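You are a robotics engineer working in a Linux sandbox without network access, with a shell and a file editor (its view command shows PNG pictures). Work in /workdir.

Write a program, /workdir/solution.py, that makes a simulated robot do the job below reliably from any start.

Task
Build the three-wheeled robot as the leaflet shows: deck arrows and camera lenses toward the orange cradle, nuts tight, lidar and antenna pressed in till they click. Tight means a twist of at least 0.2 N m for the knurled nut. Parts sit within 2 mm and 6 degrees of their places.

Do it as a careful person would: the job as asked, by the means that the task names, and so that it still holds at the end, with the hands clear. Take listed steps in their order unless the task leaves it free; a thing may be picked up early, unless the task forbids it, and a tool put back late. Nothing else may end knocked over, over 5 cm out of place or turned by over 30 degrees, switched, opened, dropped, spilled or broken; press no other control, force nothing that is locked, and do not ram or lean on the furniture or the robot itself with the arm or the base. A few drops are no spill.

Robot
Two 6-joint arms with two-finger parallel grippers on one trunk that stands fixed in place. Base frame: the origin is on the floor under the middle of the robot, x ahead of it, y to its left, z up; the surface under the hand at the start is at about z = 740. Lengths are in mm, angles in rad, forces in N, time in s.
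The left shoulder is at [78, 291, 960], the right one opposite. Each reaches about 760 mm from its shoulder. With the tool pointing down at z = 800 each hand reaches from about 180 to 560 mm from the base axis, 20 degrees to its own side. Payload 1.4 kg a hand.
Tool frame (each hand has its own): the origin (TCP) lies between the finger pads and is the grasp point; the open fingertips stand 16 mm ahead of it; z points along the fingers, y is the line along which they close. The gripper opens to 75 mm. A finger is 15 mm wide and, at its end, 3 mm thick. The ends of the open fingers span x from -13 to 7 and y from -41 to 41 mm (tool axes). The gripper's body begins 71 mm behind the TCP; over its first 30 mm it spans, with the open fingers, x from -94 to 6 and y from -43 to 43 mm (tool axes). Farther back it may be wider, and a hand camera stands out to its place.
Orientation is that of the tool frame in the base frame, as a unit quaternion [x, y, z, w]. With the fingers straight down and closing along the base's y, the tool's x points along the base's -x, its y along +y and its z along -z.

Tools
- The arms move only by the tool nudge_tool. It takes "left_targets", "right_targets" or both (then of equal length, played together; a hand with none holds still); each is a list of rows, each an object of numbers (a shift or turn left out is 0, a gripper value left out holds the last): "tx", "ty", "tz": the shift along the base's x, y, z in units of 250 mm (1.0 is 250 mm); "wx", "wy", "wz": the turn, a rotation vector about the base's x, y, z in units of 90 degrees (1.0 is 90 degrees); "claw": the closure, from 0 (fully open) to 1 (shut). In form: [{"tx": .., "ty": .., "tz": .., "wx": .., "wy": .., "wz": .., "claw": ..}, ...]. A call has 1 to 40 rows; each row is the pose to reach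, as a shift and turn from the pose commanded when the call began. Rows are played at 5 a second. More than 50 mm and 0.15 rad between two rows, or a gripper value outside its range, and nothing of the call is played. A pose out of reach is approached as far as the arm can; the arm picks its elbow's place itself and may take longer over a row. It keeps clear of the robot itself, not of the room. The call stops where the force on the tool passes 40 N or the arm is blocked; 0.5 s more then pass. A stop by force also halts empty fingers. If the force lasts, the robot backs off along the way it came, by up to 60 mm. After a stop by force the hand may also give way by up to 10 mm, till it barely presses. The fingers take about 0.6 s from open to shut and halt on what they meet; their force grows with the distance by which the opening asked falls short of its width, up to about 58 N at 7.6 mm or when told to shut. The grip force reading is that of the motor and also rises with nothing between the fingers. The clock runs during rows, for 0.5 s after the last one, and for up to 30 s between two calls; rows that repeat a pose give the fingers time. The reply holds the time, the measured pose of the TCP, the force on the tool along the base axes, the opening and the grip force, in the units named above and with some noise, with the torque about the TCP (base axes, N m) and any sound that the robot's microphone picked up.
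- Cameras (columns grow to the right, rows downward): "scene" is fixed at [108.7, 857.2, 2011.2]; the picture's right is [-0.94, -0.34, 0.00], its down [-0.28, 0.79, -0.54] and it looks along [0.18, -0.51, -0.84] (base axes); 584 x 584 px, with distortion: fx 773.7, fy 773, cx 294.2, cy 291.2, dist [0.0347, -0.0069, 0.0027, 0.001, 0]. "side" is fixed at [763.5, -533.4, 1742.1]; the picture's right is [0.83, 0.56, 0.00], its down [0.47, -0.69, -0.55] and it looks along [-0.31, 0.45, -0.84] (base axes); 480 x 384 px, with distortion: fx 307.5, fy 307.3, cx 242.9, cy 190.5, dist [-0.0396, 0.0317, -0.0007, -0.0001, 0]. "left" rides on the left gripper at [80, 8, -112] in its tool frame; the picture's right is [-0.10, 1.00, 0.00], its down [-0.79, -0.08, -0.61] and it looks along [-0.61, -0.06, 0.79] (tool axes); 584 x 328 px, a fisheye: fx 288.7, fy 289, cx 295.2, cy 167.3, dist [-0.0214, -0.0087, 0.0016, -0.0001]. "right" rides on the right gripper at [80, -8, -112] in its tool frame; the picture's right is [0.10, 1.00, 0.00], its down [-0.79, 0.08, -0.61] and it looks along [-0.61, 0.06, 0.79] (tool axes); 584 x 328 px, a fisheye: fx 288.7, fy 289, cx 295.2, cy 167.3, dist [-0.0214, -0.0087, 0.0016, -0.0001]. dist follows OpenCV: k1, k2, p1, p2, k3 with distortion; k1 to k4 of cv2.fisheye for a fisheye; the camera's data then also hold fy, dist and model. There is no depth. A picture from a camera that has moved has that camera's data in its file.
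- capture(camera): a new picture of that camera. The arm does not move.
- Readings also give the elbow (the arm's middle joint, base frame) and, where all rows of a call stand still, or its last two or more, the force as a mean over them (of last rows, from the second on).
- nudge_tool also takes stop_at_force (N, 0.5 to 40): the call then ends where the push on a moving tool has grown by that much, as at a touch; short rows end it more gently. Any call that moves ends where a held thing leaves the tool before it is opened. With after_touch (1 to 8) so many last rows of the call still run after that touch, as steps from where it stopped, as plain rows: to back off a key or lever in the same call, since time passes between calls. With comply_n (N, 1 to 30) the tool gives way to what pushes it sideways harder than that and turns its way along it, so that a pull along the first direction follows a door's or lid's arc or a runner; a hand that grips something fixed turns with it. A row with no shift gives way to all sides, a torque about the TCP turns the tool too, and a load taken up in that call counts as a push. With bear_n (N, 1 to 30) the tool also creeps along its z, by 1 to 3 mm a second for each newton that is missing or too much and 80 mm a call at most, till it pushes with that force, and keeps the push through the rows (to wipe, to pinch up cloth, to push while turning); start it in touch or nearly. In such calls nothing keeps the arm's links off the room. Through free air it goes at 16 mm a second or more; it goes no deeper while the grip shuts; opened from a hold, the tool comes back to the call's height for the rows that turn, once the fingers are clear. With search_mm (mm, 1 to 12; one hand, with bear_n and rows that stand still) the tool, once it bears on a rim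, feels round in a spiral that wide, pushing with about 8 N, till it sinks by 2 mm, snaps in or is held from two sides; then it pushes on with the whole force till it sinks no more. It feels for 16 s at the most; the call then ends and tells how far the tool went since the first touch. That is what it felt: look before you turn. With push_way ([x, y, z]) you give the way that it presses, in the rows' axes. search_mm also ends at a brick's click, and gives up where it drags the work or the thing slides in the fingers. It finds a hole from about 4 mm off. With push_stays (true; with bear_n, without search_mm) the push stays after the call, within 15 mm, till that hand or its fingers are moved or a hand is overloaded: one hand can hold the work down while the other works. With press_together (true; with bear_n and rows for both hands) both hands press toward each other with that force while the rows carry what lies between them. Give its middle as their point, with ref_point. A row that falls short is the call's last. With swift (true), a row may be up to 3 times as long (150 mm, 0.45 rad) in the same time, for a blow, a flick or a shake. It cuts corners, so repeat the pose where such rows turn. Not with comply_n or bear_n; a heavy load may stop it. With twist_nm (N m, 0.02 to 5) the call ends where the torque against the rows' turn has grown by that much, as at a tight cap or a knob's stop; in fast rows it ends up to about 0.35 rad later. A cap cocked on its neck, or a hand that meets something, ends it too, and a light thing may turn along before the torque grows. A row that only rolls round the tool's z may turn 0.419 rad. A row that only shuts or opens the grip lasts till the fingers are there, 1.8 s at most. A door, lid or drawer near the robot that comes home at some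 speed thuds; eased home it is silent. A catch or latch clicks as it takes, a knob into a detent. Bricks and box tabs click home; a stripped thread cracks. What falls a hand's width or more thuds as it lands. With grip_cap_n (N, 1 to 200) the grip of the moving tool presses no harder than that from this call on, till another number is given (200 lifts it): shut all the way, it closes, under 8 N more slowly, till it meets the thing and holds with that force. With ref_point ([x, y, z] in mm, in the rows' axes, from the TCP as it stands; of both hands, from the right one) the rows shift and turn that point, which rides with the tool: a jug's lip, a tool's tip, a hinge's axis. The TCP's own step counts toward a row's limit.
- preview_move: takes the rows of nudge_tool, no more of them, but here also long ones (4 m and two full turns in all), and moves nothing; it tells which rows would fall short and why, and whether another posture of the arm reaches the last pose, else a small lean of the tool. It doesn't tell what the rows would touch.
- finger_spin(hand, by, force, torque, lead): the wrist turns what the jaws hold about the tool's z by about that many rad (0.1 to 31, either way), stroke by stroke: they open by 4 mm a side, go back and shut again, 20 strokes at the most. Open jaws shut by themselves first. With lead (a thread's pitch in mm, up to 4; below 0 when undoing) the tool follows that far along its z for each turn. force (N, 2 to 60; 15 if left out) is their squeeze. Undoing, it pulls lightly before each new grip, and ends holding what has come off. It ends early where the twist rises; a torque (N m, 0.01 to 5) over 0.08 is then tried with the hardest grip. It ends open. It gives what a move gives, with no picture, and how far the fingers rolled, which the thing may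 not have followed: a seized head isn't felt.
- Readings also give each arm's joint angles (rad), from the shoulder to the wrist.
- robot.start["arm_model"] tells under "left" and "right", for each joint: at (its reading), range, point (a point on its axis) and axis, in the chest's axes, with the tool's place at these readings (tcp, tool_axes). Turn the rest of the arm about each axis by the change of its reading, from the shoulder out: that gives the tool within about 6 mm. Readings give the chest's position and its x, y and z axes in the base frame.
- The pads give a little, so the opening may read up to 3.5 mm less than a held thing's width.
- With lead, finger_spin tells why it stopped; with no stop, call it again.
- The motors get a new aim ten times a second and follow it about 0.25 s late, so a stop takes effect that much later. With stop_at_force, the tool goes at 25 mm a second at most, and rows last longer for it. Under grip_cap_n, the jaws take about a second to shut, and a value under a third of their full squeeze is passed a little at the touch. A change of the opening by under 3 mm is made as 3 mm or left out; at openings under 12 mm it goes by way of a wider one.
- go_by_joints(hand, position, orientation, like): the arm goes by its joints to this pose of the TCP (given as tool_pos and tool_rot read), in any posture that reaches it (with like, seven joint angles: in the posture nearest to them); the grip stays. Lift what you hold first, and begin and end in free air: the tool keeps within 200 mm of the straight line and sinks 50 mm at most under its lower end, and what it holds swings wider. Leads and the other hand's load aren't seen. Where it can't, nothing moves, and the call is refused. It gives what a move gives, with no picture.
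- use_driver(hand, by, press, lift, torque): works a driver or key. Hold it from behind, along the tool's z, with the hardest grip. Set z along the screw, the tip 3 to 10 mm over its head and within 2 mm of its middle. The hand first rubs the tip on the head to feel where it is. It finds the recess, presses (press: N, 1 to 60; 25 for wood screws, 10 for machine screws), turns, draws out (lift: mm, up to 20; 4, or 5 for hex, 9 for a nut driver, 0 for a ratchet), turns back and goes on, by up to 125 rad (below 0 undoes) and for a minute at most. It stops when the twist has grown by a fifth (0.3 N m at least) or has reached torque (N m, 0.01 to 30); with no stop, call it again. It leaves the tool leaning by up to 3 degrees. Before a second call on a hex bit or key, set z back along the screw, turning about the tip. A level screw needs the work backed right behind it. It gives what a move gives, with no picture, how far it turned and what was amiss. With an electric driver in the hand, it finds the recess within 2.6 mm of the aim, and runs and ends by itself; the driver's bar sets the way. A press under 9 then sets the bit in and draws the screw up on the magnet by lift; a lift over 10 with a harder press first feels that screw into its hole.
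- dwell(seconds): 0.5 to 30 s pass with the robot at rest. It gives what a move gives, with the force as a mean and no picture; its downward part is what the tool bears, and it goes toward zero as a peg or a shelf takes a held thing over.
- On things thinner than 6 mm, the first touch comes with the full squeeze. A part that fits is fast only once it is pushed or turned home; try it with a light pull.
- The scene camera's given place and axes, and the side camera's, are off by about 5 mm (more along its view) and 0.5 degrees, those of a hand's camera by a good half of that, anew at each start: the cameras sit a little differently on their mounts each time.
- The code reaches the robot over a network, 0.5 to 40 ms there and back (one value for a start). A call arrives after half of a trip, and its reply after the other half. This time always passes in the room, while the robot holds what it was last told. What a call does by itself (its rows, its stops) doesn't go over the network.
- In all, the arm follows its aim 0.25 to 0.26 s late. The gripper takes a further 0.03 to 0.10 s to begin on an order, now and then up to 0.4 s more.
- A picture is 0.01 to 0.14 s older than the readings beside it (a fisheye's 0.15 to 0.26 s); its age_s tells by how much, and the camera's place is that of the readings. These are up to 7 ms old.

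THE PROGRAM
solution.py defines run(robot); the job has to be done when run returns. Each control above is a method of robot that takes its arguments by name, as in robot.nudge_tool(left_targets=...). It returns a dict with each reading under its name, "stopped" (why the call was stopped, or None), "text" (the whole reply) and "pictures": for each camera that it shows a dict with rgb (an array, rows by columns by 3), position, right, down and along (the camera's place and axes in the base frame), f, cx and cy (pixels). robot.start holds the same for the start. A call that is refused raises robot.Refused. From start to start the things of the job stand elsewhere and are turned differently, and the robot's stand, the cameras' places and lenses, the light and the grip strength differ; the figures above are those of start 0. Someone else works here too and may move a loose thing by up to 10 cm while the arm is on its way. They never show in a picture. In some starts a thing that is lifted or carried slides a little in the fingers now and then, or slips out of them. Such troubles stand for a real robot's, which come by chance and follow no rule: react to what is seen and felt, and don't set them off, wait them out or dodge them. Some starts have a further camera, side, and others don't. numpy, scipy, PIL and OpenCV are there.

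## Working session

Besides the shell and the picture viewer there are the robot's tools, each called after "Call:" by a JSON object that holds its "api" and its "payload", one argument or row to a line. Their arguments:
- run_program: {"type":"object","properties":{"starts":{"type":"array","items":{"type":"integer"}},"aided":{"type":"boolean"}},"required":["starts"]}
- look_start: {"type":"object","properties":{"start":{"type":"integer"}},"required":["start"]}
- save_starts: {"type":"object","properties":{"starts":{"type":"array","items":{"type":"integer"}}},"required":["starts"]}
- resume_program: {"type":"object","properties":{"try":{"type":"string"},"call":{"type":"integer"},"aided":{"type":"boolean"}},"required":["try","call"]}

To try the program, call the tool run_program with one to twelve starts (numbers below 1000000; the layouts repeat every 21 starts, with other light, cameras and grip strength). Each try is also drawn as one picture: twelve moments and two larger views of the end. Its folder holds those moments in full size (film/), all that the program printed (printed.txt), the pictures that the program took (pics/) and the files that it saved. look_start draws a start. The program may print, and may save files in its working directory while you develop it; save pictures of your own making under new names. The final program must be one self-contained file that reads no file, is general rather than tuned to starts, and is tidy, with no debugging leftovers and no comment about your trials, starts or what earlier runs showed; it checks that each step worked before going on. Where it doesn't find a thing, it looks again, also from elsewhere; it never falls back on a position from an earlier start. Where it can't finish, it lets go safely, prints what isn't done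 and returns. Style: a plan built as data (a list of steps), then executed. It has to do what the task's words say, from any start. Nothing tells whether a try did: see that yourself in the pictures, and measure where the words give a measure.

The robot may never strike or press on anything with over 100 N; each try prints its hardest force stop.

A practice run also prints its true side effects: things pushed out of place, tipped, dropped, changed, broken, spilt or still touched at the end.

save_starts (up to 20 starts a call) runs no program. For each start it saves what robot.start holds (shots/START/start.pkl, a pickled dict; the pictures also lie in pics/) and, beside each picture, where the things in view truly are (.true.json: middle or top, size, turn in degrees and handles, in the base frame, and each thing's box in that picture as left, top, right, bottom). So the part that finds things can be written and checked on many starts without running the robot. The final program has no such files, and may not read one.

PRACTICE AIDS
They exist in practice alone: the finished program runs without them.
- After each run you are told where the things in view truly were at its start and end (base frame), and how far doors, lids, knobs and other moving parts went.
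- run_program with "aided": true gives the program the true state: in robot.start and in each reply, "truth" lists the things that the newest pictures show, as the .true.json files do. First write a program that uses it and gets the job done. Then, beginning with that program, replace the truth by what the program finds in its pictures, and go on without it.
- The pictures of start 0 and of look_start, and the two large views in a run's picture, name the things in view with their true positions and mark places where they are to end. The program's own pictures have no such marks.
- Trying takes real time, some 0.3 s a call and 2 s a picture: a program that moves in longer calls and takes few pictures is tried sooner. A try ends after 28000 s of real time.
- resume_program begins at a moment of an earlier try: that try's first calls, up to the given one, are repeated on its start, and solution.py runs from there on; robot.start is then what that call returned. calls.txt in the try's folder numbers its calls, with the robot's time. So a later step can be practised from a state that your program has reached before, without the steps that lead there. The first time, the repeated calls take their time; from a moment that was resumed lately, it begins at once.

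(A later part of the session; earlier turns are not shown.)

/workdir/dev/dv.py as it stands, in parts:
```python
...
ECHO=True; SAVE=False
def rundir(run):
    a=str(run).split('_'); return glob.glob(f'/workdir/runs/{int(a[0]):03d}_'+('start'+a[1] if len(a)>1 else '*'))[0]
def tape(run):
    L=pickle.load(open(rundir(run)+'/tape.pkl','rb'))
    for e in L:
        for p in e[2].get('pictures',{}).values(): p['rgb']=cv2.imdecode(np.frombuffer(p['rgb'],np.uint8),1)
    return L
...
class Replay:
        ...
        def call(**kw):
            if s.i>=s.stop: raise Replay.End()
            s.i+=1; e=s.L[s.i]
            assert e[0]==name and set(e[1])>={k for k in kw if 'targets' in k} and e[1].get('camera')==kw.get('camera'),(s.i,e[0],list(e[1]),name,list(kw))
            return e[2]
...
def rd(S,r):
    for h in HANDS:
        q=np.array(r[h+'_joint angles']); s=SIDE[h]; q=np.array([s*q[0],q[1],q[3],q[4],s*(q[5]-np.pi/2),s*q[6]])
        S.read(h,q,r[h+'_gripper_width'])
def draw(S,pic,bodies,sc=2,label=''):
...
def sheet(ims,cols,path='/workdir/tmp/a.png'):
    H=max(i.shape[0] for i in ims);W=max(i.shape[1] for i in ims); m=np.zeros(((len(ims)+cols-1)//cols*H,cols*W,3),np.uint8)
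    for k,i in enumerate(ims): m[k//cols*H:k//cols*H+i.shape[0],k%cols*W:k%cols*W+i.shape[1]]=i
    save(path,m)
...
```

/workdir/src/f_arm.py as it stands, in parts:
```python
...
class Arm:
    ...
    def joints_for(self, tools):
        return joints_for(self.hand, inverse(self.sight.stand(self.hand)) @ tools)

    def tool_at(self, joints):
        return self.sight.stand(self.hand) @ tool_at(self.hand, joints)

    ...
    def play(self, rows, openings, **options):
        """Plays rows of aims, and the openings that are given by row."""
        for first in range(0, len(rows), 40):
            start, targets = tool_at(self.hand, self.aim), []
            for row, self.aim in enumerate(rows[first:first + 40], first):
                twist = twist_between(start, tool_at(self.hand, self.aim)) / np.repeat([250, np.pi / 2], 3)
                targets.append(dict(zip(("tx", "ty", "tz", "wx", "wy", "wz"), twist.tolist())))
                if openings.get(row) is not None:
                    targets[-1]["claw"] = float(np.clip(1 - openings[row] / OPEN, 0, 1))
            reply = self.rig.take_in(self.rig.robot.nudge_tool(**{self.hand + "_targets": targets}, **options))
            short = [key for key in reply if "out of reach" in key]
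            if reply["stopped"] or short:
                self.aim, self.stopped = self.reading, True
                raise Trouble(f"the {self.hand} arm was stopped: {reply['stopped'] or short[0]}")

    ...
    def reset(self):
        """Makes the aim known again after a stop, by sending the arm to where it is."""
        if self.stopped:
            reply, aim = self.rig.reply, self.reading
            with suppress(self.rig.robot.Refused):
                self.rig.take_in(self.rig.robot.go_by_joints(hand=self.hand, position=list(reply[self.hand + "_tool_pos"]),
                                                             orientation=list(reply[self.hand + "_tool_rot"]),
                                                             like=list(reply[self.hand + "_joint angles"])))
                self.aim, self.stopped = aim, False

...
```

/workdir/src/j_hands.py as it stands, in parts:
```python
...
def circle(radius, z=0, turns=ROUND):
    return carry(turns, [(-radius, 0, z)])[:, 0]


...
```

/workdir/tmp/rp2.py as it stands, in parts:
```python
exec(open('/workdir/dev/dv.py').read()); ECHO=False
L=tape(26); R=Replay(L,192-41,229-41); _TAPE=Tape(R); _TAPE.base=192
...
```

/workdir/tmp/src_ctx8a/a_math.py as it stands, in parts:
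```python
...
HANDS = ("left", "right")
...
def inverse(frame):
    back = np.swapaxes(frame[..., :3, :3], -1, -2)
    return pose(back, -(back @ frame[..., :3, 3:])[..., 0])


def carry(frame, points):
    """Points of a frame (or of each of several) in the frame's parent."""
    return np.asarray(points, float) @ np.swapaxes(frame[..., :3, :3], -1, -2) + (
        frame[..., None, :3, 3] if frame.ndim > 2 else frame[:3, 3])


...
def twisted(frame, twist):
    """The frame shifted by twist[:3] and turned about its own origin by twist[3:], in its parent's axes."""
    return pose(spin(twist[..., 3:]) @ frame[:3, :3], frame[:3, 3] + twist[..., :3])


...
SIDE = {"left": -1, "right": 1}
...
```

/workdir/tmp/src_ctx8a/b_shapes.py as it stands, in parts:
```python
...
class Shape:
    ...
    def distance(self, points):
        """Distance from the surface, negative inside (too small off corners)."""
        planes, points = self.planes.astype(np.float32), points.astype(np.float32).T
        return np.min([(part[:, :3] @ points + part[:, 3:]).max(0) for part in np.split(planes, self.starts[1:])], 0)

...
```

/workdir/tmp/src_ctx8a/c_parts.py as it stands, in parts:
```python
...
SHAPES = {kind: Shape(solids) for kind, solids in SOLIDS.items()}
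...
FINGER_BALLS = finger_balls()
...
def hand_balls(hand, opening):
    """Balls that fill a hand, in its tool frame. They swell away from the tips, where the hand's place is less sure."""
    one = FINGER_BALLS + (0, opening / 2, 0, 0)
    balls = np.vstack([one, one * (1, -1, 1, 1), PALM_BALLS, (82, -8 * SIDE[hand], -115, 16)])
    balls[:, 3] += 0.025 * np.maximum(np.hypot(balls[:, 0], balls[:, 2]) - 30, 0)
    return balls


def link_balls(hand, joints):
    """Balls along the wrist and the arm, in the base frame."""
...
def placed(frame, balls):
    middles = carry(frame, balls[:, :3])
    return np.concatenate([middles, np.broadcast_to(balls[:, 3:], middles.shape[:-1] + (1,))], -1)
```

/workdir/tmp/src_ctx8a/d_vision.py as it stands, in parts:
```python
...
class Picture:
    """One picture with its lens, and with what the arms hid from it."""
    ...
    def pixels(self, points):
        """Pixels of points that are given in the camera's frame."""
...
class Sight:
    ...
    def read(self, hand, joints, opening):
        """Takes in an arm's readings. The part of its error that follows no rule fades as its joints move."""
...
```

Call:
{"api": "run_program", "payload": {
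  "starts": [11],
  "aided": true
}}

```text
start 11: the program ran to its end; ended at 818 s after 495 calls; force stops 0; side effects: none; picture: runs/027_start11/film.png
truly, at the start (base frame, mm): drive unit middle [291.0, 340.0, 771.0], turned 180.0 degrees; drive unit middle [266.0, 450.0, 761.0], turned -122.0 degrees; drive unit middle [238.0, -81.0, 761.0], turned 91.0 degrees; short spacer middle [276.0, -499.0, 755.0], turned -147.0 degrees; short spacer middle [219.0, 136.0, 755.0], turned -60.0 degrees; short spacer middle [272.0, -258.0, 755.0], turned 172.0 degrees; long spacer middle [349.0, -390.0, 765.0], turned -138.0 degrees; long spacer middle [238.0, -505.0, 765.0], turned 133.0 degrees; long spacer middle [314.0, -393.0, 765.0], turned -81.0 degrees; lower deck middle [470.0, 215.0, 760.0], turned -90.0 degrees; upper deck middle [470.0, -255.0, 761.0], turned -90.0 degrees; robot battery middle [430.0, 417.0, 755.0], turned -75.0 degrees; robot computer middle [611.0, 296.0, 751.0], turned 11.0 degrees; stereo camera middle [313.0, -193.0, 754.0], turned -166.0 degrees; knurled nut middle [336.0, -263.0, 748.0], turned 121.0 degrees; knurled nut middle [319.0, -344.0, 748.0], turned 90.0 degrees
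truly, at the end (base frame, mm): drive unit middle [462.0, -82.0, 785.0], turned -60.0 degrees; drive unit middle [462.0, 44.0, 785.0], turned 60.0 degrees; drive unit middle [353.0, -19.0, 785.0], turned -180.0 degrees; short spacer middle [392.0, 38.0, 785.0], turned -17.0 degrees; short spacer middle [492.0, -19.0, 785.0], turned -43.0 degrees; short spacer middle [492.0, -19.0, 816.0], turned 104.0 degrees; long spacer middle [349.0, -390.0, 765.0], turned -138.0 degrees; long spacer middle [238.0, -505.0, 765.0], turned 133.0 degrees; long spacer middle [314.0, -393.0, 765.0], turned -81.0 degrees; lower deck middle [470.0, 215.0, 760.0], turned -90.0 degrees; upper deck middle [470.0, -255.0, 761.0], turned -90.0 degrees; robot battery middle [430.0, 417.0, 755.0], turned -75.0 degrees; robot computer middle [611.0, 296.0, 751.0], turned 11.0 degrees; stereo camera middle [313.0, -193.0, 754.0], turned -166.0 degrees; knurled nut middle [336.0, -263.0, 748.0], turned 121.0 degrees; knurled nut middle [319.0, -344.0, 748.0], turned 90.0 degrees
Trying again: the right arm was stopped: right hand out of reach, approached as far as the arm can.
Trying again: the short spacer does not sit right.
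Trying again: the right arm was stopped: right hand out of reach, approached as far as the arm can.
Trying again: the right arm was stopped: right hand out of reach, approached as far as the arm can.
Trying again: the short spacer was not to be seen.
Trying again: no hand gets hold of the short spacer.
Trying again: no hand gets hold of the short spacer.
Trying again: no hand gets hold of the short spacer.
Trying again: no hand gets hold of the short spacer.
Trying again: no hand gets hold of the short spacer.
Trying again: no hand gets hold of the short spacer.
Trying again: no hand gets hold of the short spacer.
Trying again: no hand gets hold of the short spacer.
Trying again: no hand gets hold of the short spacer.
Trying again: no hand gets hold of the short spacer.
Trying again: no hand gets hold of the short spacer.
Trying again: no hand gets hold of the short spacer.
Trying again: no hand gets hold of the short spacer.
Trying again: no hand gets hold of the short spacer.
Trying again: no hand gets hold of the short spacer.
Giving up: the short spacer could not be fitted.
Not fitted: short spacer, lower deck, computer, battery, long spacer, long spacer, long spacer, upper deck, nut, nut, nut, antenna, lidar, stereo camera
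calls 495 pics 123 real 1051s in calls 857s
```

Call:
{"api": "run_program", "payload": {
  "starts": [16],
  "aided": true
}}

```text
start 16: the program ran to its end; ended at 201 s after 120 calls; force stops 0; side effects: ov drive2 is still touched; picture: runs/028_start16/film.png
truly, at the start (base frame, mm): drive unit middle [510.0, 486.0, 761.0], turned 10.0 degrees; drive unit middle [241.0, 285.0, 761.0], turned -106.0 degrees; drive unit middle [317.0, 480.0, 761.0], turned 38.0 degrees; short spacer middle [233.0, 98.0, 755.0], turned 124.0 degrees; short spacer middle [547.0, -105.0, 755.0], turned 46.0 degrees; short spacer middle [613.0, -149.0, 755.0], turned 171.0 degrees; long spacer middle [249.0, -36.0, 765.0], turned 161.0 degrees; long spacer middle [593.0, -352.0, 765.0], turned -41.0 degrees; long spacer middle [383.0, -482.0, 765.0], turned 106.0 degrees; lower deck middle [470.0, 215.0, 760.0], turned -90.0 degrees; upper deck middle [470.0, -255.0, 761.0], turned -90.0 degrees; robot battery middle [468.0, 404.0, 755.0], turned 163.0 degrees; robot computer middle [645.0, 280.0, 751.0], turned -142.0 degrees; stereo camera middle [318.0, -355.0, 754.0], turned 26.0 degrees; knurled nut middle [348.0, -424.0, 748.0], turned 157.0 degrees; knurled nut middle [257.0, -498.0, 748.0], turned -169.0 degrees
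truly, at the end (base frame, mm): drive unit middle [510.0, 486.0, 761.0], turned 10.0 degrees; drive unit middle [312.0, 425.0, 1013.0], turned -154.0 degrees; drive unit middle [317.0, 480.0, 761.0], turned 38.0 degrees; short spacer middle [233.0, 98.0, 755.0], turned 124.0 degrees; short spacer middle [547.0, -105.0, 755.0], turned 46.0 degrees; short spacer middle [613.0, -149.0, 755.0], turned 171.0 degrees; long spacer middle [249.0, -36.0, 765.0], turned 161.0 degrees; long spacer middle [593.0, -352.0, 765.0], turned -41.0 degrees; long spacer middle [383.0, -482.0, 765.0], turned 106.0 degrees; lower deck middle [470.0, 215.0, 760.0], turned -90.0 degrees; upper deck middle [470.0, -255.0, 761.0], turned -90.0 degrees; robot battery middle [468.0, 404.0, 755.0], turned 163.0 degrees; robot computer middle [645.0, 280.0, 751.0], turned -142.0 degrees; stereo camera middle [318.0, -355.0, 754.0], turned 26.0 degrees; knurled nut middle [348.0, -424.0, 748.0], turned 157.0 degrees; knurled nut middle [257.0, -498.0, 748.0], turned -169.0 degrees
Trying again: the left arm was stopped: left hand out of reach, approached as far as the arm can.
Trying again: the left arm was stopped: left hand out of reach, approached as far as the arm can.
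Trying again: the left arm was stopped: left hand out of reach, approached as far as the arm can.
Trying again: the left arm was stopped: left hand out of reach, approached as far as the arm can.
Trying again: the left arm was stopped: left hand out of reach, approached as far as the arm can.
Trying again: the left arm was stopped: left hand out of reach, approached as far as the arm can.
Trying again: the left arm was stopped: left hand out of reach, approached as far as the arm can.
Trying again: the left arm was stopped: left hand out of reach, approached as far as the arm can.
Trying again: the left arm was stopped: left hand out of reach, approached as far as the arm can.
Trying again: the left arm was stopped: left hand out of reach, approached as far as the arm can.
Trying again: the left arm was stopped: left hand out of reach, approached as far as the arm can.
Trying again: the left arm was stopped: left hand out of reach, approached as far as the arm can.
Trying again: the left arm was stopped: left hand out of reach, approached as far as the arm can.
Trying again: the left arm was stopped: left hand out of reach, approached as far as the arm can.
Trying again: the left arm was stopped: left hand out of reach, approached as far as the arm can.
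Trying again: the left arm was stopped: left hand out of reach, approached as far as the arm can.
Giving up: the drive unit could not be fitted.
Not fitted: drive unit, drive unit, drive unit, short spacer, short spacer, short spacer, lower deck, computer, battery, long spacer, long spacer, long spacer, upper deck, nut, nut, nut, antenna, lidar, stereo camera
calls 120 pics 26 real 280s in calls 231s
```

```bash
cd /workdir; ls -ld --time-style=full-iso runs/027* runs/028*; ls -l --time-style=full-iso runs/027*/notes.txt runs/028*/notes.txt runs/028*/solution.py; W=190 ./n 028 "rub\| see" | head -50
```

```text
drwxr-xr-x 4 agent agent 4096 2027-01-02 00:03:50.979556510 +0000 runs/027_start11
drwxr-xr-x 4 agent agent 4096 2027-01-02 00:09:52.871541049 +0000 runs/028_start16
-rw-r--r-- 1 agent agent 100558 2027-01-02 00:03:16.885323113 +0000 runs/027_start11/notes.txt
-rw-r--r-- 1 agent agent  46208 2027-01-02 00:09:27.199559144 +0000 runs/028_start16/notes.txt
-rw-r--r-- 1 agent agent 134335 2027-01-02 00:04:45.939392448 +0000 runs/028_start16/solution.py
/workdir/runs/028_start16
[60 137s] checkpoint surveyed
[60 137s] === STEP 0 drive
[60 137s] plan drive direct 0.86 best 0.86 pick 0.81 seat 0.66
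[60 137s] move left 35.10 True [347.65 -20.82 785.01] [ 16.01 22.38 137.98 37.11 10.71 -55.65] [-42.7 56.72 62.79 66.42 5.55 -42.18]
[67 167s] pick miss [-0.7 -1.12 0.06 0.13 -0.15 -0.27] above 32.04 opening 49.10
[69 170s] gripped 35.50 35.10 56.60
[81 208s] approach [-1.79 0.05 5.77 3.21 3.79 0.11] lean [ 2.96 3.81 -0. ]
[85 218s] TEXT (left hand out of reach, approached as far as the arm can: row 5 (row 5: the arm would meet the other arm; short by 4.0 mm and 0.0 rad))
[85 218s] TROUBLE the left arm was stopped: left hand out of reach, approached as far as the arm can
[87 224s] TEXT (left hand out of reach, approached as far as the arm can: row 10 (row 10: joint 4 at its end (1 is at the shoulder); short by 7.0 mm and 0.0 rad))
[87 224s] TROUBLE the left arm was stopped: left hand out of reach, approached as far as the arm can
[89 226s] TEXT (left hand out of reach, approached as far as the arm can: row 3 (row 3: joint 4 at its end (1 is at the shoulder); short by 11.0 mm and 0.0 rad))
[89 226s] TROUBLE the left arm was stopped: left hand out of reach, approached as far as the arm can
[91 229s] TEXT (left hand out of reach, approached as far as the arm can: row 2 (row 2: joint 4 at its end (1 is at the shoulder); short by 12.0 mm and 0.017 rad))
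[91 229s] TROUBLE the left arm was stopped: left hand out of reach, approached as far as the arm can
[93 232s] TEXT (left hand out of reach, approached as far as the arm can: row 3 (row 3: joint 4 at its end (1 is at the shoulder); short by 12.0 mm and 0.0 rad))
[93 232s] TROUBLE the left arm was stopped: left hand out of reach, approached as far as the arm can
[95 235s] TEXT (left hand out of reach, approached as far as the arm can: row 2 (row 2: joint 4 at its end (1 is at the shoulder); short by 7.0 mm and 0.017 rad))
[95 235s] TROUBLE the left arm was stopped: left hand out of reach, approached as far as the arm can
[97 238s] TEXT (left hand out of reach, approached as far as the arm can: row 2 (row 2: joint 4 at its end (1 is at the shoulder); short by 8.0 mm and 0.017 rad))
[97 238s] TROUBLE the left arm was stopped: left hand out of reach, approached as far as the arm can
[99 241s] TEXT (left hand out of reach, approached as far as the arm can: row 2 (row 2: joint 4 at its end (1 is at the shoulder); short by 9.0 mm and 0.0 rad))
[99 241s] TROUBLE the left arm was stopped: left hand out of reach, approached as far as the arm can
[101 243s] TEXT (left hand out of reach, approached as far as the arm can: row 2 (row 2: joint 4 at its end (1 is at the shoulder); short by 9.0 mm and 0.0 rad))
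[101 243s] TROUBLE the left arm was stopped: left hand out of reach, approached as far as the arm can
[103 247s] TEXT (left hand out of reach, approached as far as the arm can: row 2 (row 2: joint 4 at its end (1 is at the shoulder); short by 7.0 mm and 0.017 rad))
[103 247s] TROUBLE the left arm was stopped: left hand out of reach, approached as far as the arm can
[105 250s] TEXT (left hand out of reach, approached as far as the arm can: row 2 (row 2: joint 4 at its end (1 is at the shoulder); short by 7.0 mm and 0.017 rad))
[105 250s] TROUBLE the left arm was stopped: left hand out of reach, approached as far as the arm can
[107 253s] TEXT (left hand out of reach, approached as far as the arm can: row 2 (row 2: joint 4 at its end (1 is at the shoulder); short by 11.0 mm and 0.0 rad))
[107 253s] TROUBLE the left arm was stopped: left hand out of reach, approached as far as the arm can
[109 255s] TEXT (left hand out of reach, approached as far as the arm can: row 2 (row 2: joint 4 at its end (1 is at the shoulder); short by 8.0 mm and 0.017 rad))
[109 255s] TROUBLE the left arm was stopped: left hand out of reach, approached as far as the arm can
[111 258s] TEXT (left hand out of reach, approached as far as the arm can: row 3 (row 3: joint 4 at its end (1 is at the shoulder); short by 11.0 mm and 0.0 rad))
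[111 258s] TROUBLE the left arm was stopped: left hand out of reach, approached as far as the arm can
[113 261s] TEXT (left hand out of reach, approached as far as the arm can: row 2 (row 2: joint 4 at its end (1 is at the shoulder); short by 8.0 mm and 0.017 rad))
[113 261s] TROUBLE the left arm was stopped: left hand out of reach, approached as far as the arm can
[115 264s] TEXT (left hand out of reach, approached as far as the arm can: row 2 (row 2: joint 4 at its end (1 is at the shoulder); short by 7.0 mm and 0.017 rad))
[115 264s] TROUBLE the left arm was stopped: left hand out of reach, approached as far as the arm can
[117 267s] TEXT (left hand out of reach, approached as far as the arm can: row 2 (row 2: joint 4 at its end (1 is at the shoulder); short by 8.0 mm and 0.017 rad))
```

```bash
cd /workdir && W=190 ./n 027 "rub\| see\|no hand gets" | head -110
```

```text
/workdir/runs/027_start11
[61 119s] checkpoint surveyed
[61 119s] === STEP 0 drive
[61 120s] plan drive direct 0.83 best 0.83 pick 0.22 seat 0.66
[61 120s] move left 35.10 True [351.11 -17.44 785. ] [-67.35 64.48 54.94 70.97 -1.43 21.42] [-43.62 50.93 72.88 56.59 0.61 -43.39]
[68 142s] pick miss [-1.44 -1.01 0.45 0.01 0.05 0.19] above 35.19 opening 51.10
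[70 144s] gripped 35.60 35.10 53.80
[82 176s] approach [-2.32 1.27 3.32 3.22 3.95 0. ] lean [ 2.96 3.81 -0. ]
[91 200s] down [ 0.41 0.28 -11.53 0.02 -0.01 0.04] -0.13 to 0.00
[97 207s] verify (0.68 0.59) [ 0.13 -0.63 0.74 -1.54 -0.18 0.04]
[97 208s] checkpoint 
[97 208s] === STEP 1 drive
[97 209s] plan drive direct inf best 3.97 pick 0.30 seat 0.63
[97 209s] move left 35.10 False [279.77 79.61 761.81] [ 7.15 19.39 133.05 27.45 -2.71 7.5 ] [-39.38 42.06 100.42 48.32 5.2 -23.86]
[104 219s] pick miss [ 0.43 -0.09 -0.34 -0.14 -0.06 0.16] above 35.49 opening 51.10
[106 222s] gripped 35.60 35.10 53.40
[114 242s] set down [ 1.08 -0.9 -0.1 -0.21 -0.25 -0. ]
[119 249s] plan drive direct 0.81 best 0.81 pick 0.25 seat 0.63
[119 249s] move right 35.10 True [467.85 -85.36 785.01] [ 60.96 55.68 69.46 63.78 -10.74 -102.49] [21.91 53.16 69.89 58.05 -0.13 82.2 ]
[127 263s] pick miss [-0.9 -0.38 0.35 -0.3 0. -0.15] above 37.00 opening 51.10
[129 265s] gripped 35.60 35.10 53.90
[137 293s] TEXT (left hand out of reach, approached as far as the arm can: row 16 (row 16: the arm would meet the other arm; short by 17.0 mm and 0.017 rad))
[141 299s] TEXT (right hand out of reach, approached as far as the arm can: row 2 (row 2: the arm would meet the other arm; short by 5.0 mm and 0.0 rad))
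[141 299s] TROUBLE the right arm was stopped: right hand out of reach, approached as far as the arm can
[151 320s] set down [ 1.93 0.02 1.59 -0.3 -0.31 -0.06]
[157 327s] plan drive direct 1.86 best 1.86 pick 1.60 seat 0.63
[157 327s] move right 35.10 True [467.94 -85.55 785.01] [-39.69 59.34 64.27 66.46 -4.48 -40.18] [ 16.49 57.58 64.88 62.08 -14.62 76.4 ]
[165 337s] pick miss [ 0.83 0.95 -0.24 -0.41 0.22 -0.11] above 32.28 opening 51.10
[167 340s] gripped 35.60 35.10 53.80
[174 361s] TEXT (the left forearm leant on something, up to 5 N)
[180 371s] approach [-1.15 0.1 5.37 2.01 4.41 -0.06] lean [ 1.86 4.45 -0. ]
[189 393s] down [ 0.99 1.77 -9.93 0.65 0.04 -0.03] 1.47 to 0.00
[195 400s] verify (0.80 0.65) [-0.03 0.23 0.57 -0.75 0.91 -0.27]
[195 401s] checkpoint 
[195 401s] === STEP 2 drive
[195 401s] plan drive direct 0.68 best 0.68 pick 0.22 seat 0.64
[195 401s] move left 35.10 True [469.37 49.29 785.03] [ 39.31 34.61 113.44 44.65 0.55 -18.34] [-36.82 56.54 62.71 61.29 0.56 83.71]
[204 414s] pick miss [-0.17 0.15 -0.58 -0.04 0.03 0.1 ] above 35.64 opening 51.10
[206 417s] gripped 35.60 35.10 53.90
[217 445s] approach [-0.2 -0.38 6.92 4.88 0.66 -0.1 ] lean [ 4.79 0.59 -0. ]
[231 485s] down [ 0.49 1.01 -11.06 0.49 0.05 -0.17] 0.34 to 0.00
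[236 490s] verify (0.64) [-0.69 -0.27 -0.15 -1.37 -0.87 0.06]
[236 491s] checkpoint 
[236 491s] === STEP 3 short
[236 493s] plan short direct 1.60 best 1.60 pick 0.36 seat 0.93
[236 493s] move left 14 True [495.9 -18.61 797.01] [-20.85 17.8 149.89 13.59 46.1 90.83] [-27.54 52.92 74.25 29.09 39.57 54.21]
[243 503s] pick miss [ 0.35 0.5 0.22 -0.34 0.34 0.35] above 25.98 opening 30.00
[245 505s] gripped 13.90 14 54.20
[257 531s] approach [-0.38 1.27 4.29 -2.32 -4.24 -0. ] lean [-2.44 -4.1 0. ]
[262 547s] down [ 0.8 -0.94 -87.32 -0.03 0.15 0. ] 13.68 to 12.00
[268 554s] verify (None 0.67) [ 0.08 -0.48 4.44 -2.2 -1.81 -0. ]
[271 560s] verify (None 0.64 0.69) [-0.26 -0.1 4.37 0.4 0.02 0. ]
[275 567s] verify (None 0.67 0.67 0.60) [-0.7 -0.37 4.35 -1.09 2.35 0. ]
[275 567s] TROUBLE the short spacer does not sit right
[275 569s] plan short direct 2.42 best 2.42 pick 2.11 seat 0.93
[275 569s] move left 14 True [495.89 -18.56 785.02] [-29.95 43.94 103.98 -15.19 25.67 24.09] [-25.21 52.59 81.42 18.17 46.67 53.02]
[282 582s] relocate (short) ([496.12 -18.96 780.88])
[359 703s] plan short direct 2.30 best 2.30 pick 1.13 seat 0.93
[359 703s] move right 14 True [495.86 -18.49 785.01] [ 38.23 22.19 146.16 22.61 48.91 103.45] [ 21.22 50.89 84.57 19.54 -47.56 -56.51]
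[363 714s] TEXT (right hand out of reach, approached as far as the arm can: row 2 (row 2: the arm would meet the robot's body; short by 5.0 mm and 0.0 rad))
[363 714s] TROUBLE the right arm was stopped: right hand out of reach, approached as far as the arm can
[366 719s] plan short direct 2.58 best 2.58 pick 1.35 seat 0.93
[366 719s] move right 14 True [495.86 -18.51 785.01] [ 38.99 20.67 147.11 22.02 48.91 101.96] [ 20.92 50.41 84.73 20.13 -47.7 -56.9 ]
[368 723s] TEXT (right hand out of reach, approached as far as the arm can: row 10 (row 10: the arm would meet the robot's body; short by 24.0 mm and 0.105 rad))
[368 723s] TROUBLE the right arm was stopped: right hand out of reach, approached as far as the arm can
[371 729s] plan short direct 3.43 best 3.43 pick 2.25 seat 0.93
[371 729s] move right 14 True [495.86 -18.51 809.01] [ 2.97 13.72 145.61 21.9 -24.68 -88.03] [32.51 51.69 67.6 39.14 0.87 3.05]
[382 745s] pick miss [-0.67 0.13 0.33 -0.33 -0.15 -0.07] above 23.75 opening 24.00
[384 747s] gripped 13.30 14 54.30
[396 775s] approach [ 0.18 0.05 3.72 2.51 -4.6 -0. ] lean [ 2.34 -4.16 -0. ]
[398 785s] down [ 1.21 -0.44 -71. 0.37 -0.61 -0. ] 30.00 to 24.00
[405 805s] down [ 0.79 1.36 -71.17 0.43 -0.44 -0. ] 29.83 to 24.00
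[412 824s] down [ 0.96 1.63 -71.34 0.56 -0.32 0. ] 29.66 to 24.00
[424 843s] verify (0.60 0.77) [-0.03 -0.17 -0.63 0.15 0.35 0. ]
[424 844s] checkpoint 
[424 844s] === STEP 4 short
[424 849s] plan short direct 0.52 best 0.52 pick 0.35 seat 0.46
[424 849s] move right 14 True [397.17 39.56 785.01] [-26.44 43.9 105.81 46.55 16.74 -47.01] [ 57.41 55. 74.7 50. 21.8 -92.52]
[431 859s] pick miss [-1.19 -0.5 -0.25 -0.13 -0.1 -0.01] above 27.69 opening 30.00
[433 861s] gripped 13.60 14 53.50
[446 892s] approach [-2.48 0.07 3.89 3.41 -3.59 -0. ] lean [ 3.36 -3.39 -0. ]
[450 912s] down [ 0.28 -0.3 -101.09 -0.18 -0.2 -0. ] -0.09 to 0.00
[456 921s] verify (0.78 0.64) [ 0.43 -1.36 -2.36 -4.8 -2.8 -0.01]
[460 931s] verify (0.76 0.63 0.77) [ 0.69 -0.29 -0.7 -0.76 -2.34 -0. ]
[460 932s] checkpoint 
[460 932s] === STEP 5 short
```

```bash
cd /workdir && W=190 ./n 027 "rub\| see\|no hand gets" | sed -n '111,125p'; cat src/a_math.py | sed -n 75,153p; grep -h "TEXT" runs/0*/notes.txt | sed 's/^\[[^]]*\] //' | cut -c1-150 | sed 's/[0-9.]\+/N/g' | sort | uniq -c | sort -rn | head -20
```

```text
    """Takes a twist to a point that lies at this offset from the twist's own."""
    out = np.eye(6)
    out[:3, 3:] = np.cross(np.eye(3), offset).T
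    return out


def twist_axes(frame):
    return np.kron(np.eye(2), frame[:3, :3])


def unit(vectors):
    return vectors / np.maximum(norm(vectors, axis=-1, keepdims=True), 1e-12)


def spread(*sigmas):
    """Covariance of a pose from its spread in x, y, z (mm) and about x, y, z (degrees)."""
    return np.diag(np.r_[sigmas[:3], radians(sigmas[3:])] ** 2)


# ---------------------------------------------------------------- arm geometry

SIDE = {"left": -1, "right": 1}
JOINT_LOW = np.array([-2.55, -1.535, 0.035, -1.535, -1.535, -2.059])
JOINT_HIGH = np.array([2.55, 2.059, 3.054, 1.535, 1.535, 2.059])
LINKS = np.array([(0, 0, 0), (20, 0, 0), (0, 0, 264), (-60, 0, 245), (0, 0, 74), (0, 0, 0), (44, 0, 166.3)], float)
JOINT_AXES = "zyyyxz"


def arm_base(hand):
    return np.array([60.0, -300.0 * SIDE[hand], 960.0])


def arm_frames(hand, joints):
    """The frames of the six joints and of the tool."""
    frame, frames = pose(at=arm_base(hand)), []
    for k, axis in enumerate(JOINT_AXES):
        frame = frame @ pose(at=LINKS[k]) @ turn(axis, joints[..., k])
        frames.append(frame)
    return frames + [frame @ pose(at=LINKS[6])]


def tool_at(hand, joints):
    return arm_frames(hand, joints)[-1]


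def jacobian(hand, joints, point):
    frames = arm_frames(hand, joints)
    axes = np.array([frame[:3, "xyz".index(axis)] for frame, axis in zip(frames, JOINT_AXES)])
    levers = point - np.array([frame[:3, 3] for frame in frames[:6]])
    return np.vstack([np.cross(axes, levers).T, axes.T])


def joints_for(hand, tool):
    """Joint angles for tool poses; nan where the arm is too short."""
    wrist = tool[..., :3, 3] - tool[..., :3, :3] @ LINKS[6] - arm_base(hand)
    heading = np.arctan2(wrist[..., 1], wrist[..., 0])
    m = turn("z", -heading) @ tool
    pitch = np.arctan2(m[..., 0, 2], m[..., 2, 2]) % (2 * np.pi)
    out = np.hypot(wrist[..., 0], wrist[..., 1]) - LINKS[1, 0] - LINKS[4, 2] * np.sin(pitch)
    high = wrist[..., 2] - LINKS[4, 2] * np.cos(pitch)
    upper, fore = norm(LINKS[2]), norm(LINKS[3])
    cosine = (out ** 2 + high ** 2 - upper ** 2 - fore ** 2) / (2 * upper * fore)
    bend = np.arccos(np.where(abs(cosine) <= 1, cosine, np.nan))
    shoulder = np.arctan2(out, high) - np.arctan2(fore * np.sin(bend), upper + fore * np.cos(bend))
    elbow = bend + np.arctan2(-LINKS[3, 0], LINKS[3, 2])
    return np.stack([heading, shoulder, elbow, pitch - shoulder - elbow,
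                     -np.arcsin(np.clip(m[..., 1, 2], -1, 1)), np.arctan2(m[..., 1, 0], m[..., 1, 1])], -1)


def gravity_load(hand, joints):
    """Roughly the arm's own weight on each joint, N m."""
    frames = arm_frames(hand, joints)
    masses = [(1, 1.4, (0, 0, 132)), (2, 1.0, (-45, 0, 125)), (3, 0.45, (45, 0, 65)), (5, 0.9, (3, 0, 50))]
    load = np.zeros(6)
    for link, mass, middle in masses:
        load[:link + 1] -= 0.00981 * mass * jacobian(hand, joints, carry(frames[link], middle))[2, :link + 1]
    return load


     43 TEXT (stops so far: N, the hardest at N N)
      9 TEXT (left hand out of reach, approached as far as the arm can: row N (row N: joint N at its end (N is at the shoulder); short by N mm and N rad
      4 TEXT (left hand out of reach, approached as far as the arm can: row N (row N: joint N at its end (N is at the shoulder); short by N mm and N rad)
      3 TEXT (right hand out of reach, approached as far as the arm can: row N (row N: the arm would meet the robot's body; short by N mm and N rad))
      2 TEXT (stopped in row N (right hand): the held thing left the tool; the commanded pose is now the measured one)
      2 TEXT (right hand out of reach, approached as far as the arm can: row N (row N: the arm would meet the other arm; short by N mm and N rad))
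      2 TEXT (left hand out of reach, approached as far as the arm can: row N (row N: the arm would meet the other arm; short by N mm and N rad))
      2 TEXT (left hand out of reach, approached as far as the arm can: row N (row N: joint N at its end (N is at the shoulder); short by N mm and N rad))
      2 TEXT (heard: snap)
      1 TEXT (the left forearm leant on something, up to N N)
      1 TEXT (left hand out of reach, approached as far as the arm can: row N (row N: joint N at its end (N is at the shoulder); short by N mm and N ra
      1 TEXT (left hand out of reach, approached as far as the arm can: row N (row N: joint N at its end (N is at the shoulder); short by N mm and N 
```

```bash
cd /workdir && cat > tmp/guard.py <<'E'
# guard.py RUN call... : my model's gaps (read geometry) between the arms and to the trunk along the rows of these calls
exec(open('/workdir/dev/dv.py').read())
np.set_printoptions(precision=1,suppress=True,linewidth=200)
run=sys.argv[1]; L=tape(run); want=list(map(int,sys.argv[2:]))
def Q(r,h): s=SIDE[h]; q=np.array(r[h+'_joint angles']); return np.array([s*q[0],q[1],q[3],q[4],s*(q[5]-np.pi/2),s*q[6]])
def B(h,q,op): return np.vstack([placed(tool_at(h,q),hand_balls(h,op)),link_balls(h,q)])
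def name(k,n): 
    nf=len(FINGER_BALLS)*2
    return 'finger' if k<nf else 'link%d'%(k-(n-10)) if k>=n-10 else 'cam' if k==n-11 else 'palm%d'%(k-nf)
q={h:Q(L[0][2],h) for h in HANDS}; T={h:tool_at(h,q[h]) for h in HANDS}
for i,(nm,kw,r,_) in enumerate(L):
    if nm=='capture' or 'refused' in r: continue
    if nm=='go_by_joints': T[kw['hand']]=tool_at(kw['hand'],q[kw['hand']])
    for h in HANDS:
        rows=kw.get(h+'_targets')
        if rows:
            o=[x for x in HANDS if x!=h][0]
            Ts=[twisted(T[h],np.array([w[k] for k in ('tx','ty','tz','wx','wy','wz')])*np.repeat([250,np.pi/2],3)) for w in rows]
            if i in want:
                print(i,h,[l for l in r['text'].split('\n') if 'reach' in l or 'leant' in l],'op',r[h+'_gripper_width'],r[o+'_gripper_width'])
                b=B(o,joints_for(o,T[o]),r[o+'_gripper_width']); out=[]
                for t in Ts:
                    a=B(h,joints_for(h,t),r[h+'_gripper_width']); d=cdist(a[:,:3],b[:,:3])-a[:,3:]-b[:,3]; k=np.unravel_index(d.argmin(),d.shape)
                    tr=SHAPES['trunk'].distance(a[:,:3])-a[:,3]
                    out.append(f"{d.min():.0f}({name(k[0],len(a))}/{name(k[1],len(b))}) T{tr.min():.0f}({name(tr.argmin(),len(a))})")
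                print('   ',' | '.join(out[-6:])); print('    last',np.degrees(joints_for(h,Ts[-1])),Ts[-1][:3,3],'other',np.degrees(joints_for(o,T[o])))
            T[h]=Ts[-1]
    q={h:Q(r,h) for h in HANDS}
E
python tmp/guard.py 28 84 85; python tmp/guard.py 27 137 140 141 173 174 363 368
```

```text
84 left [] op 35.5 74.9
    11(palm39/finger) T50(link8) | 14(palm39/finger) T50(link8) | 18(palm39/finger) T51(link8) | 21(palm39/finger) T51(link8)
    last [-41.9  65.5  46.8  79.9   3.7 -41.6] [351.6 -15.3 806.5] other [  5.6  45.9  98.3  51.  -71.8 -17.7]
85 left ['left hand out of reach, approached as far as the arm can: row 5 (row 5: the arm would meet the other arm; short by 4.0 mm and 0.0 rad)'] op 35.5 74.9
    18(palm39/finger) T51(link8) | 14(link0/finger) T50(link8) | 10(link0/finger) T50(link8) | 7(link0/finger) T50(link8) | 3(link0/finger) T49(link8)
    last [-44.5  65.8  46.6  79.9   3.7 -41.6] [337.1 -28.  804.8] other [  5.6  45.9  98.3  51.  -71.8 -17.7]
137 left ['left hand out of reach, approached as far as the arm can: row 16 (row 16: the arm would meet the other arm; short by 17.0 mm and 0.017 rad)'] op 45.9 35.6
    40(finger/cam) T62(link8) | 27(link0/link4) T55(link8) | 27(link0/link3) T40(cam) | 41(finger/cam) T25(cam) | 41(finger/cam) T25(cam) | 41(finger/cam) T25(cam)
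    last [-62.7  35.8  91.5  36.6 -36.5 -96.9] [334.9 -93.2 850.3] other [21.1 54.1 63.  68.5 -1.  80.4]
141 right ['right hand out of reach, approached as far as the arm can: row 2 (row 2: the arm would meet the other arm; short by 5.0 mm and 0.0 rad)'] op 35.6 45.9
    37(link3/link0) T51(link8) | 32(link3/link0) T53(link8) | 32(link3/link0) T53(link8)
    last [20.7 59.6 53.4 76.  -6.6 77. ] [458.9 -83.1 822.9] other [-62.7  35.8  91.5  36.6 -36.5 -96.9]
174 left ['the left forearm leant on something, up to 5 N'] op 45.9 35.6
    38(finger/palm25) T52(link8) | 32(finger/palm25) T46(link8) | 31(finger/palm25) T39(link8) | 34(finger/finger) T35(link8) | 34(finger/finger) T35(link8) | 34(finger/finger) T35(link8)
    last [ -65.8   41.7  101.6   -5.2  -56.8 -107.9] [ 385.1 -138.9  856.6] other [ 16.7  56.7  61.4  69.8 -18.9  75. ]
363 right ["right hand out of reach, approached as far as the arm can: row 2 (row 2: the arm would meet the robot's body; short by 5.0 mm and 0.0 rad)"] op 24.5 23.9
    407(link7/link8) T-0(cam) | 408(link7/link8) T-4(cam) | 408(link7/link8) T-5(cam) | 408(link7/link8) T-5(cam)
    last [ 38.4  15.4 146.7  28.6  46.9  97.1] [ 263.2 -255.7  782.9] other [ 26.7 -10.  101.2  70.4   1.3  -3.4]
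368 right ["right hand out of reach, approached as far as the arm can: row 10 (row 10: the arm would meet the robot's body; short by 24.0 mm and 0.105 rad)"] op 23.6 23.9
    407(link0/link8) T15(cam) | 410(link2/link8) T8(cam) | 409(link2/link8) T-2(cam) | 405(link7/link8) T-14(cam) | 405(link7/link8) T-14(cam) | 405(link7/link8) T-14(cam)
    last [ 39.8  13.6 147.8  29.5  45.6  97.8] [ 255.4 -252.3  784.9] other [ 26.7 -10.  101.2  70.4   1.3  -3.4]
```

```bash
cd /workdir && sed -i 's/out\[-6:\]/out[-int(os.environ.get("N",6)):]/; s/print(i,h,/print(i,h,len(rows),/' tmp/guard.py && N=30 python tmp/guard.py 27 137 174; grep -l "held thing left" runs/0*/notes.txt;  grep -B3 -A3 "held thing left" runs/02[78]*/notes.txt | cut -c1-200 | head -20; ls runs/027_start11/film runs/027_start11/pics | head -30
```

```text
137 left 20 ['left hand out of reach, approached as far as the arm can: row 16 (row 16: the arm would meet the other arm; short by 17.0 mm and 0.017 rad)'] op 45.9 35.6
    425(finger/cam) T65(link8) | 388(finger/cam) T62(link8) | 361(finger/cam) T59(link8) | 346(finger/cam) T55(link8) | 336(finger/cam) T50(link8) | 331(finger/cam) T45(link8) | 302(finger/cam) T54(link8) | 264(finger/cam) T61(link8) | 225(finger/cam) T66(link8) | 185(finger/cam) T70(link8) | 144(finger/cam) T72(link8) | 104(finger/cam) T72(link8) | 68(finger/cam) T70(link8) | 41(finger/cam) T67(link8) | 40(finger/cam) T62(link8) | 27(link0/link4) T55(link8) | 27(link0/link3) T40(cam) | 41(finger/cam) T25(cam) | 41(finger/cam) T25(cam) | 41(finger/cam) T25(cam)
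    last [-62.7  35.8  91.5  36.6 -36.5 -96.9] [334.9 -93.2 850.3] other [21.1 54.1 63.  68.5 -1.  80.4]
174 left 16 ['the left forearm leant on something, up to 5 N'] op 45.9 35.6
    49(finger/cam) T60(link8) | 51(finger/cam) T61(link8) | 68(finger/cam) T62(link8) | 71(finger/cam) T65(link8) | 78(finger/cam) T68(link8) | 90(finger/cam) T70(link8) | 70(finger/cam) T68(link8) | 59(finger/cam) T65(link8) | 54(finger/cam) T62(link8) | 48(link0/link3) T52(cam) | 38(finger/palm25) T52(link8) | 32(finger/palm25) T46(link8) | 31(finger/palm25) T39(link8) | 34(finger/finger) T35(link8) | 34(finger/finger) T35(link8) | 34(finger/finger) T35(link8)
    last [ -65.8   41.7  101.6   -5.2  -56.8 -107.9] [ 385.1 -138.9  856.6] other [ 16.7  56.7  61.4  69.8 -18.9  75. ]
runs/022_start14/notes.txt
runs/023_start14/notes.txt
runs/027_start11/film:
00_0s.png
01_28s.png
02_78s.png
03_101s.png
04_163s.png
05_226s.png
06_286s.png
07_411s.png
08_507s.png
09_592s.png
10_818s.png
11_818s.png

runs/027_start11/pics:
000_left.json
000_left.png
000_right.json
000_right.png
000_scene.json
000_scene.png
000_side.json
000_side.png
004_left.json
004_left.png
007_right.json
007_right.png
011_left.json
011_left.png
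014_left.json
```

View /workdir/runs/027_start11/film.png

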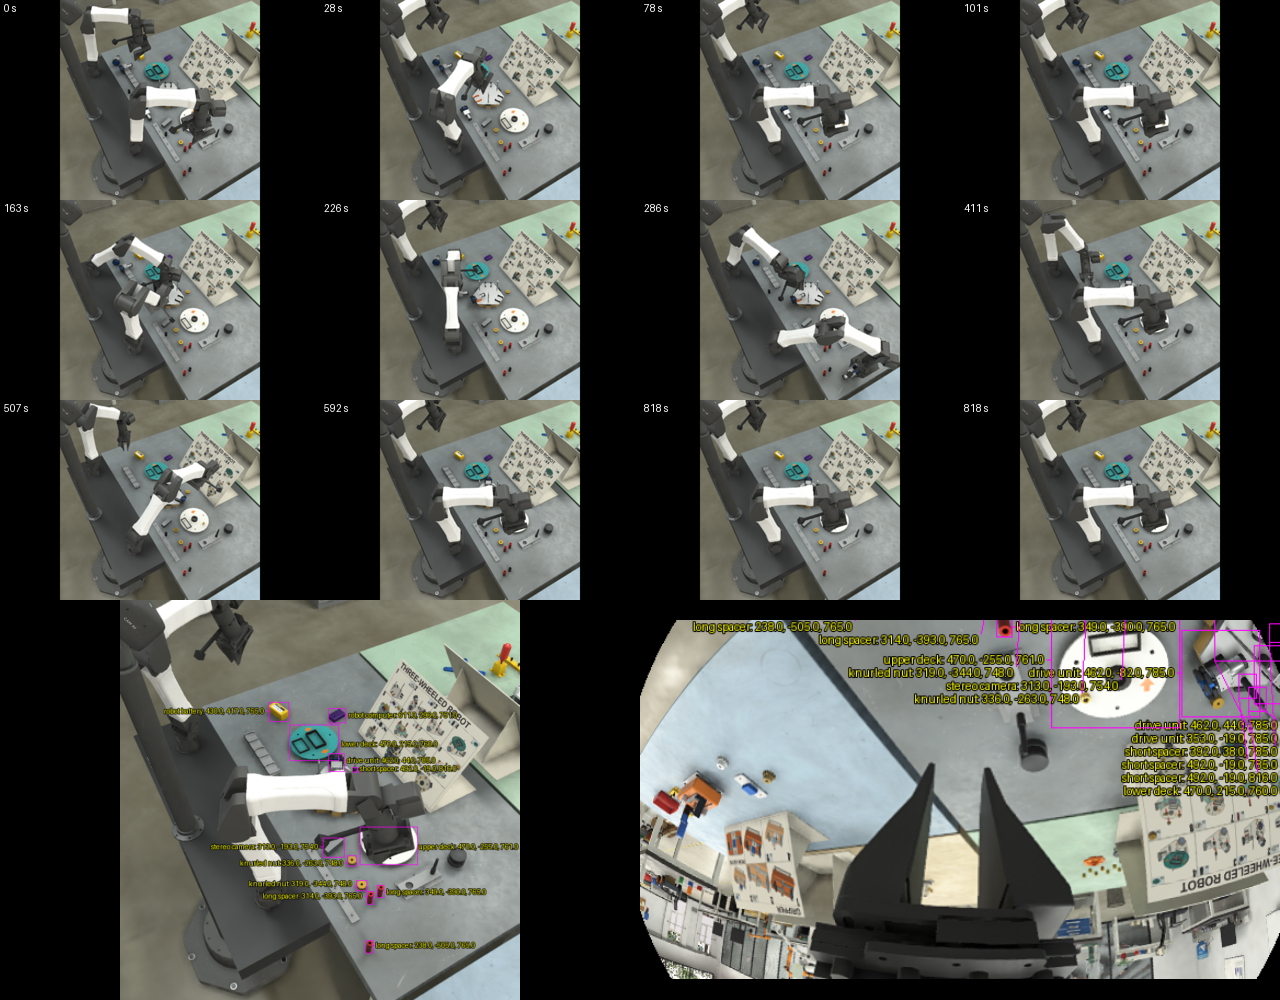

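```bash
cd /workdir && cat > tmp/ovl.py <<'E'
exec(open('/workdir/dev/dv.py').read()); ECHO=False
from PIL import Image
def Q(r,h): s=SIDE[h]; q=np.array(r[h+'_joint angles']); return np.array([s*q[0],q[1],q[3],q[4],s*(q[5]-np.pi/2),s*q[6]])
ims=[]
run=sys.argv[1]; L=tape(run); R=[e[2] for e in L if 't' in e[2] and 'left_joint angles' in e[2]]
p=Picture('scene',L[0][2]['pictures']['scene'])
for f in sys.argv[2:]:
    path=glob.glob(rundir(run)+f'/film/{f}_*')[0]; t=float(path.split('_')[-1][:-5]); im=np.array(Image.open(path).convert('RGB'))
    r=min(R,key=lambda r:abs(r['t']-t)); print(path,r['t'],im.shape)
    sc=1.6; im=cv2.resize((255*(im/255.)**.6).astype(np.uint8),None,fx=sc,fy=sc,interpolation=cv2.INTER_CUBIC)
    for h in HANDS:
        q=Q(r,h); b=np.vstack([link_balls(h,q),placed(tool_at(h,q),hand_balls(h,r[h+'_gripper_width'])[-11:])])
        c=carry(inverse(p.read_pose),b[:,:3]); px=p.pixels(c)*sc
        for (x,y),rad,z in zip(px,b[:,3],c[:,2]): cv2.circle(im,(int(x),int(y)),int(rad*p.focal[0]/z*sc),(255,0,0),1)
    ims.append(im[:800])
sheet(ims,2)
E
python tmp/ovl.py 27 05 08
```

```text
/workdir/runs/027_start11/film/05_226s.png 226.4 (400, 640, 3)
/workdir/runs/027_start11/film/08_507s.png 506.7 (400, 640, 3)
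```

```bash
cd /workdir && sed -i "s|    r=min(R|    im=cv2.resize(im[:,120:520],(584,584),interpolation=cv2.INTER_CUBIC)\n    r=min(R|" tmp/ovl.py && python tmp/ovl.py 27 05 08
```

```text
/workdir/runs/027_start11/film/05_226s.png 226.4 (584, 584, 3)
/workdir/runs/027_start11/film/08_507s.png 506.7 (584, 584, 3)
```

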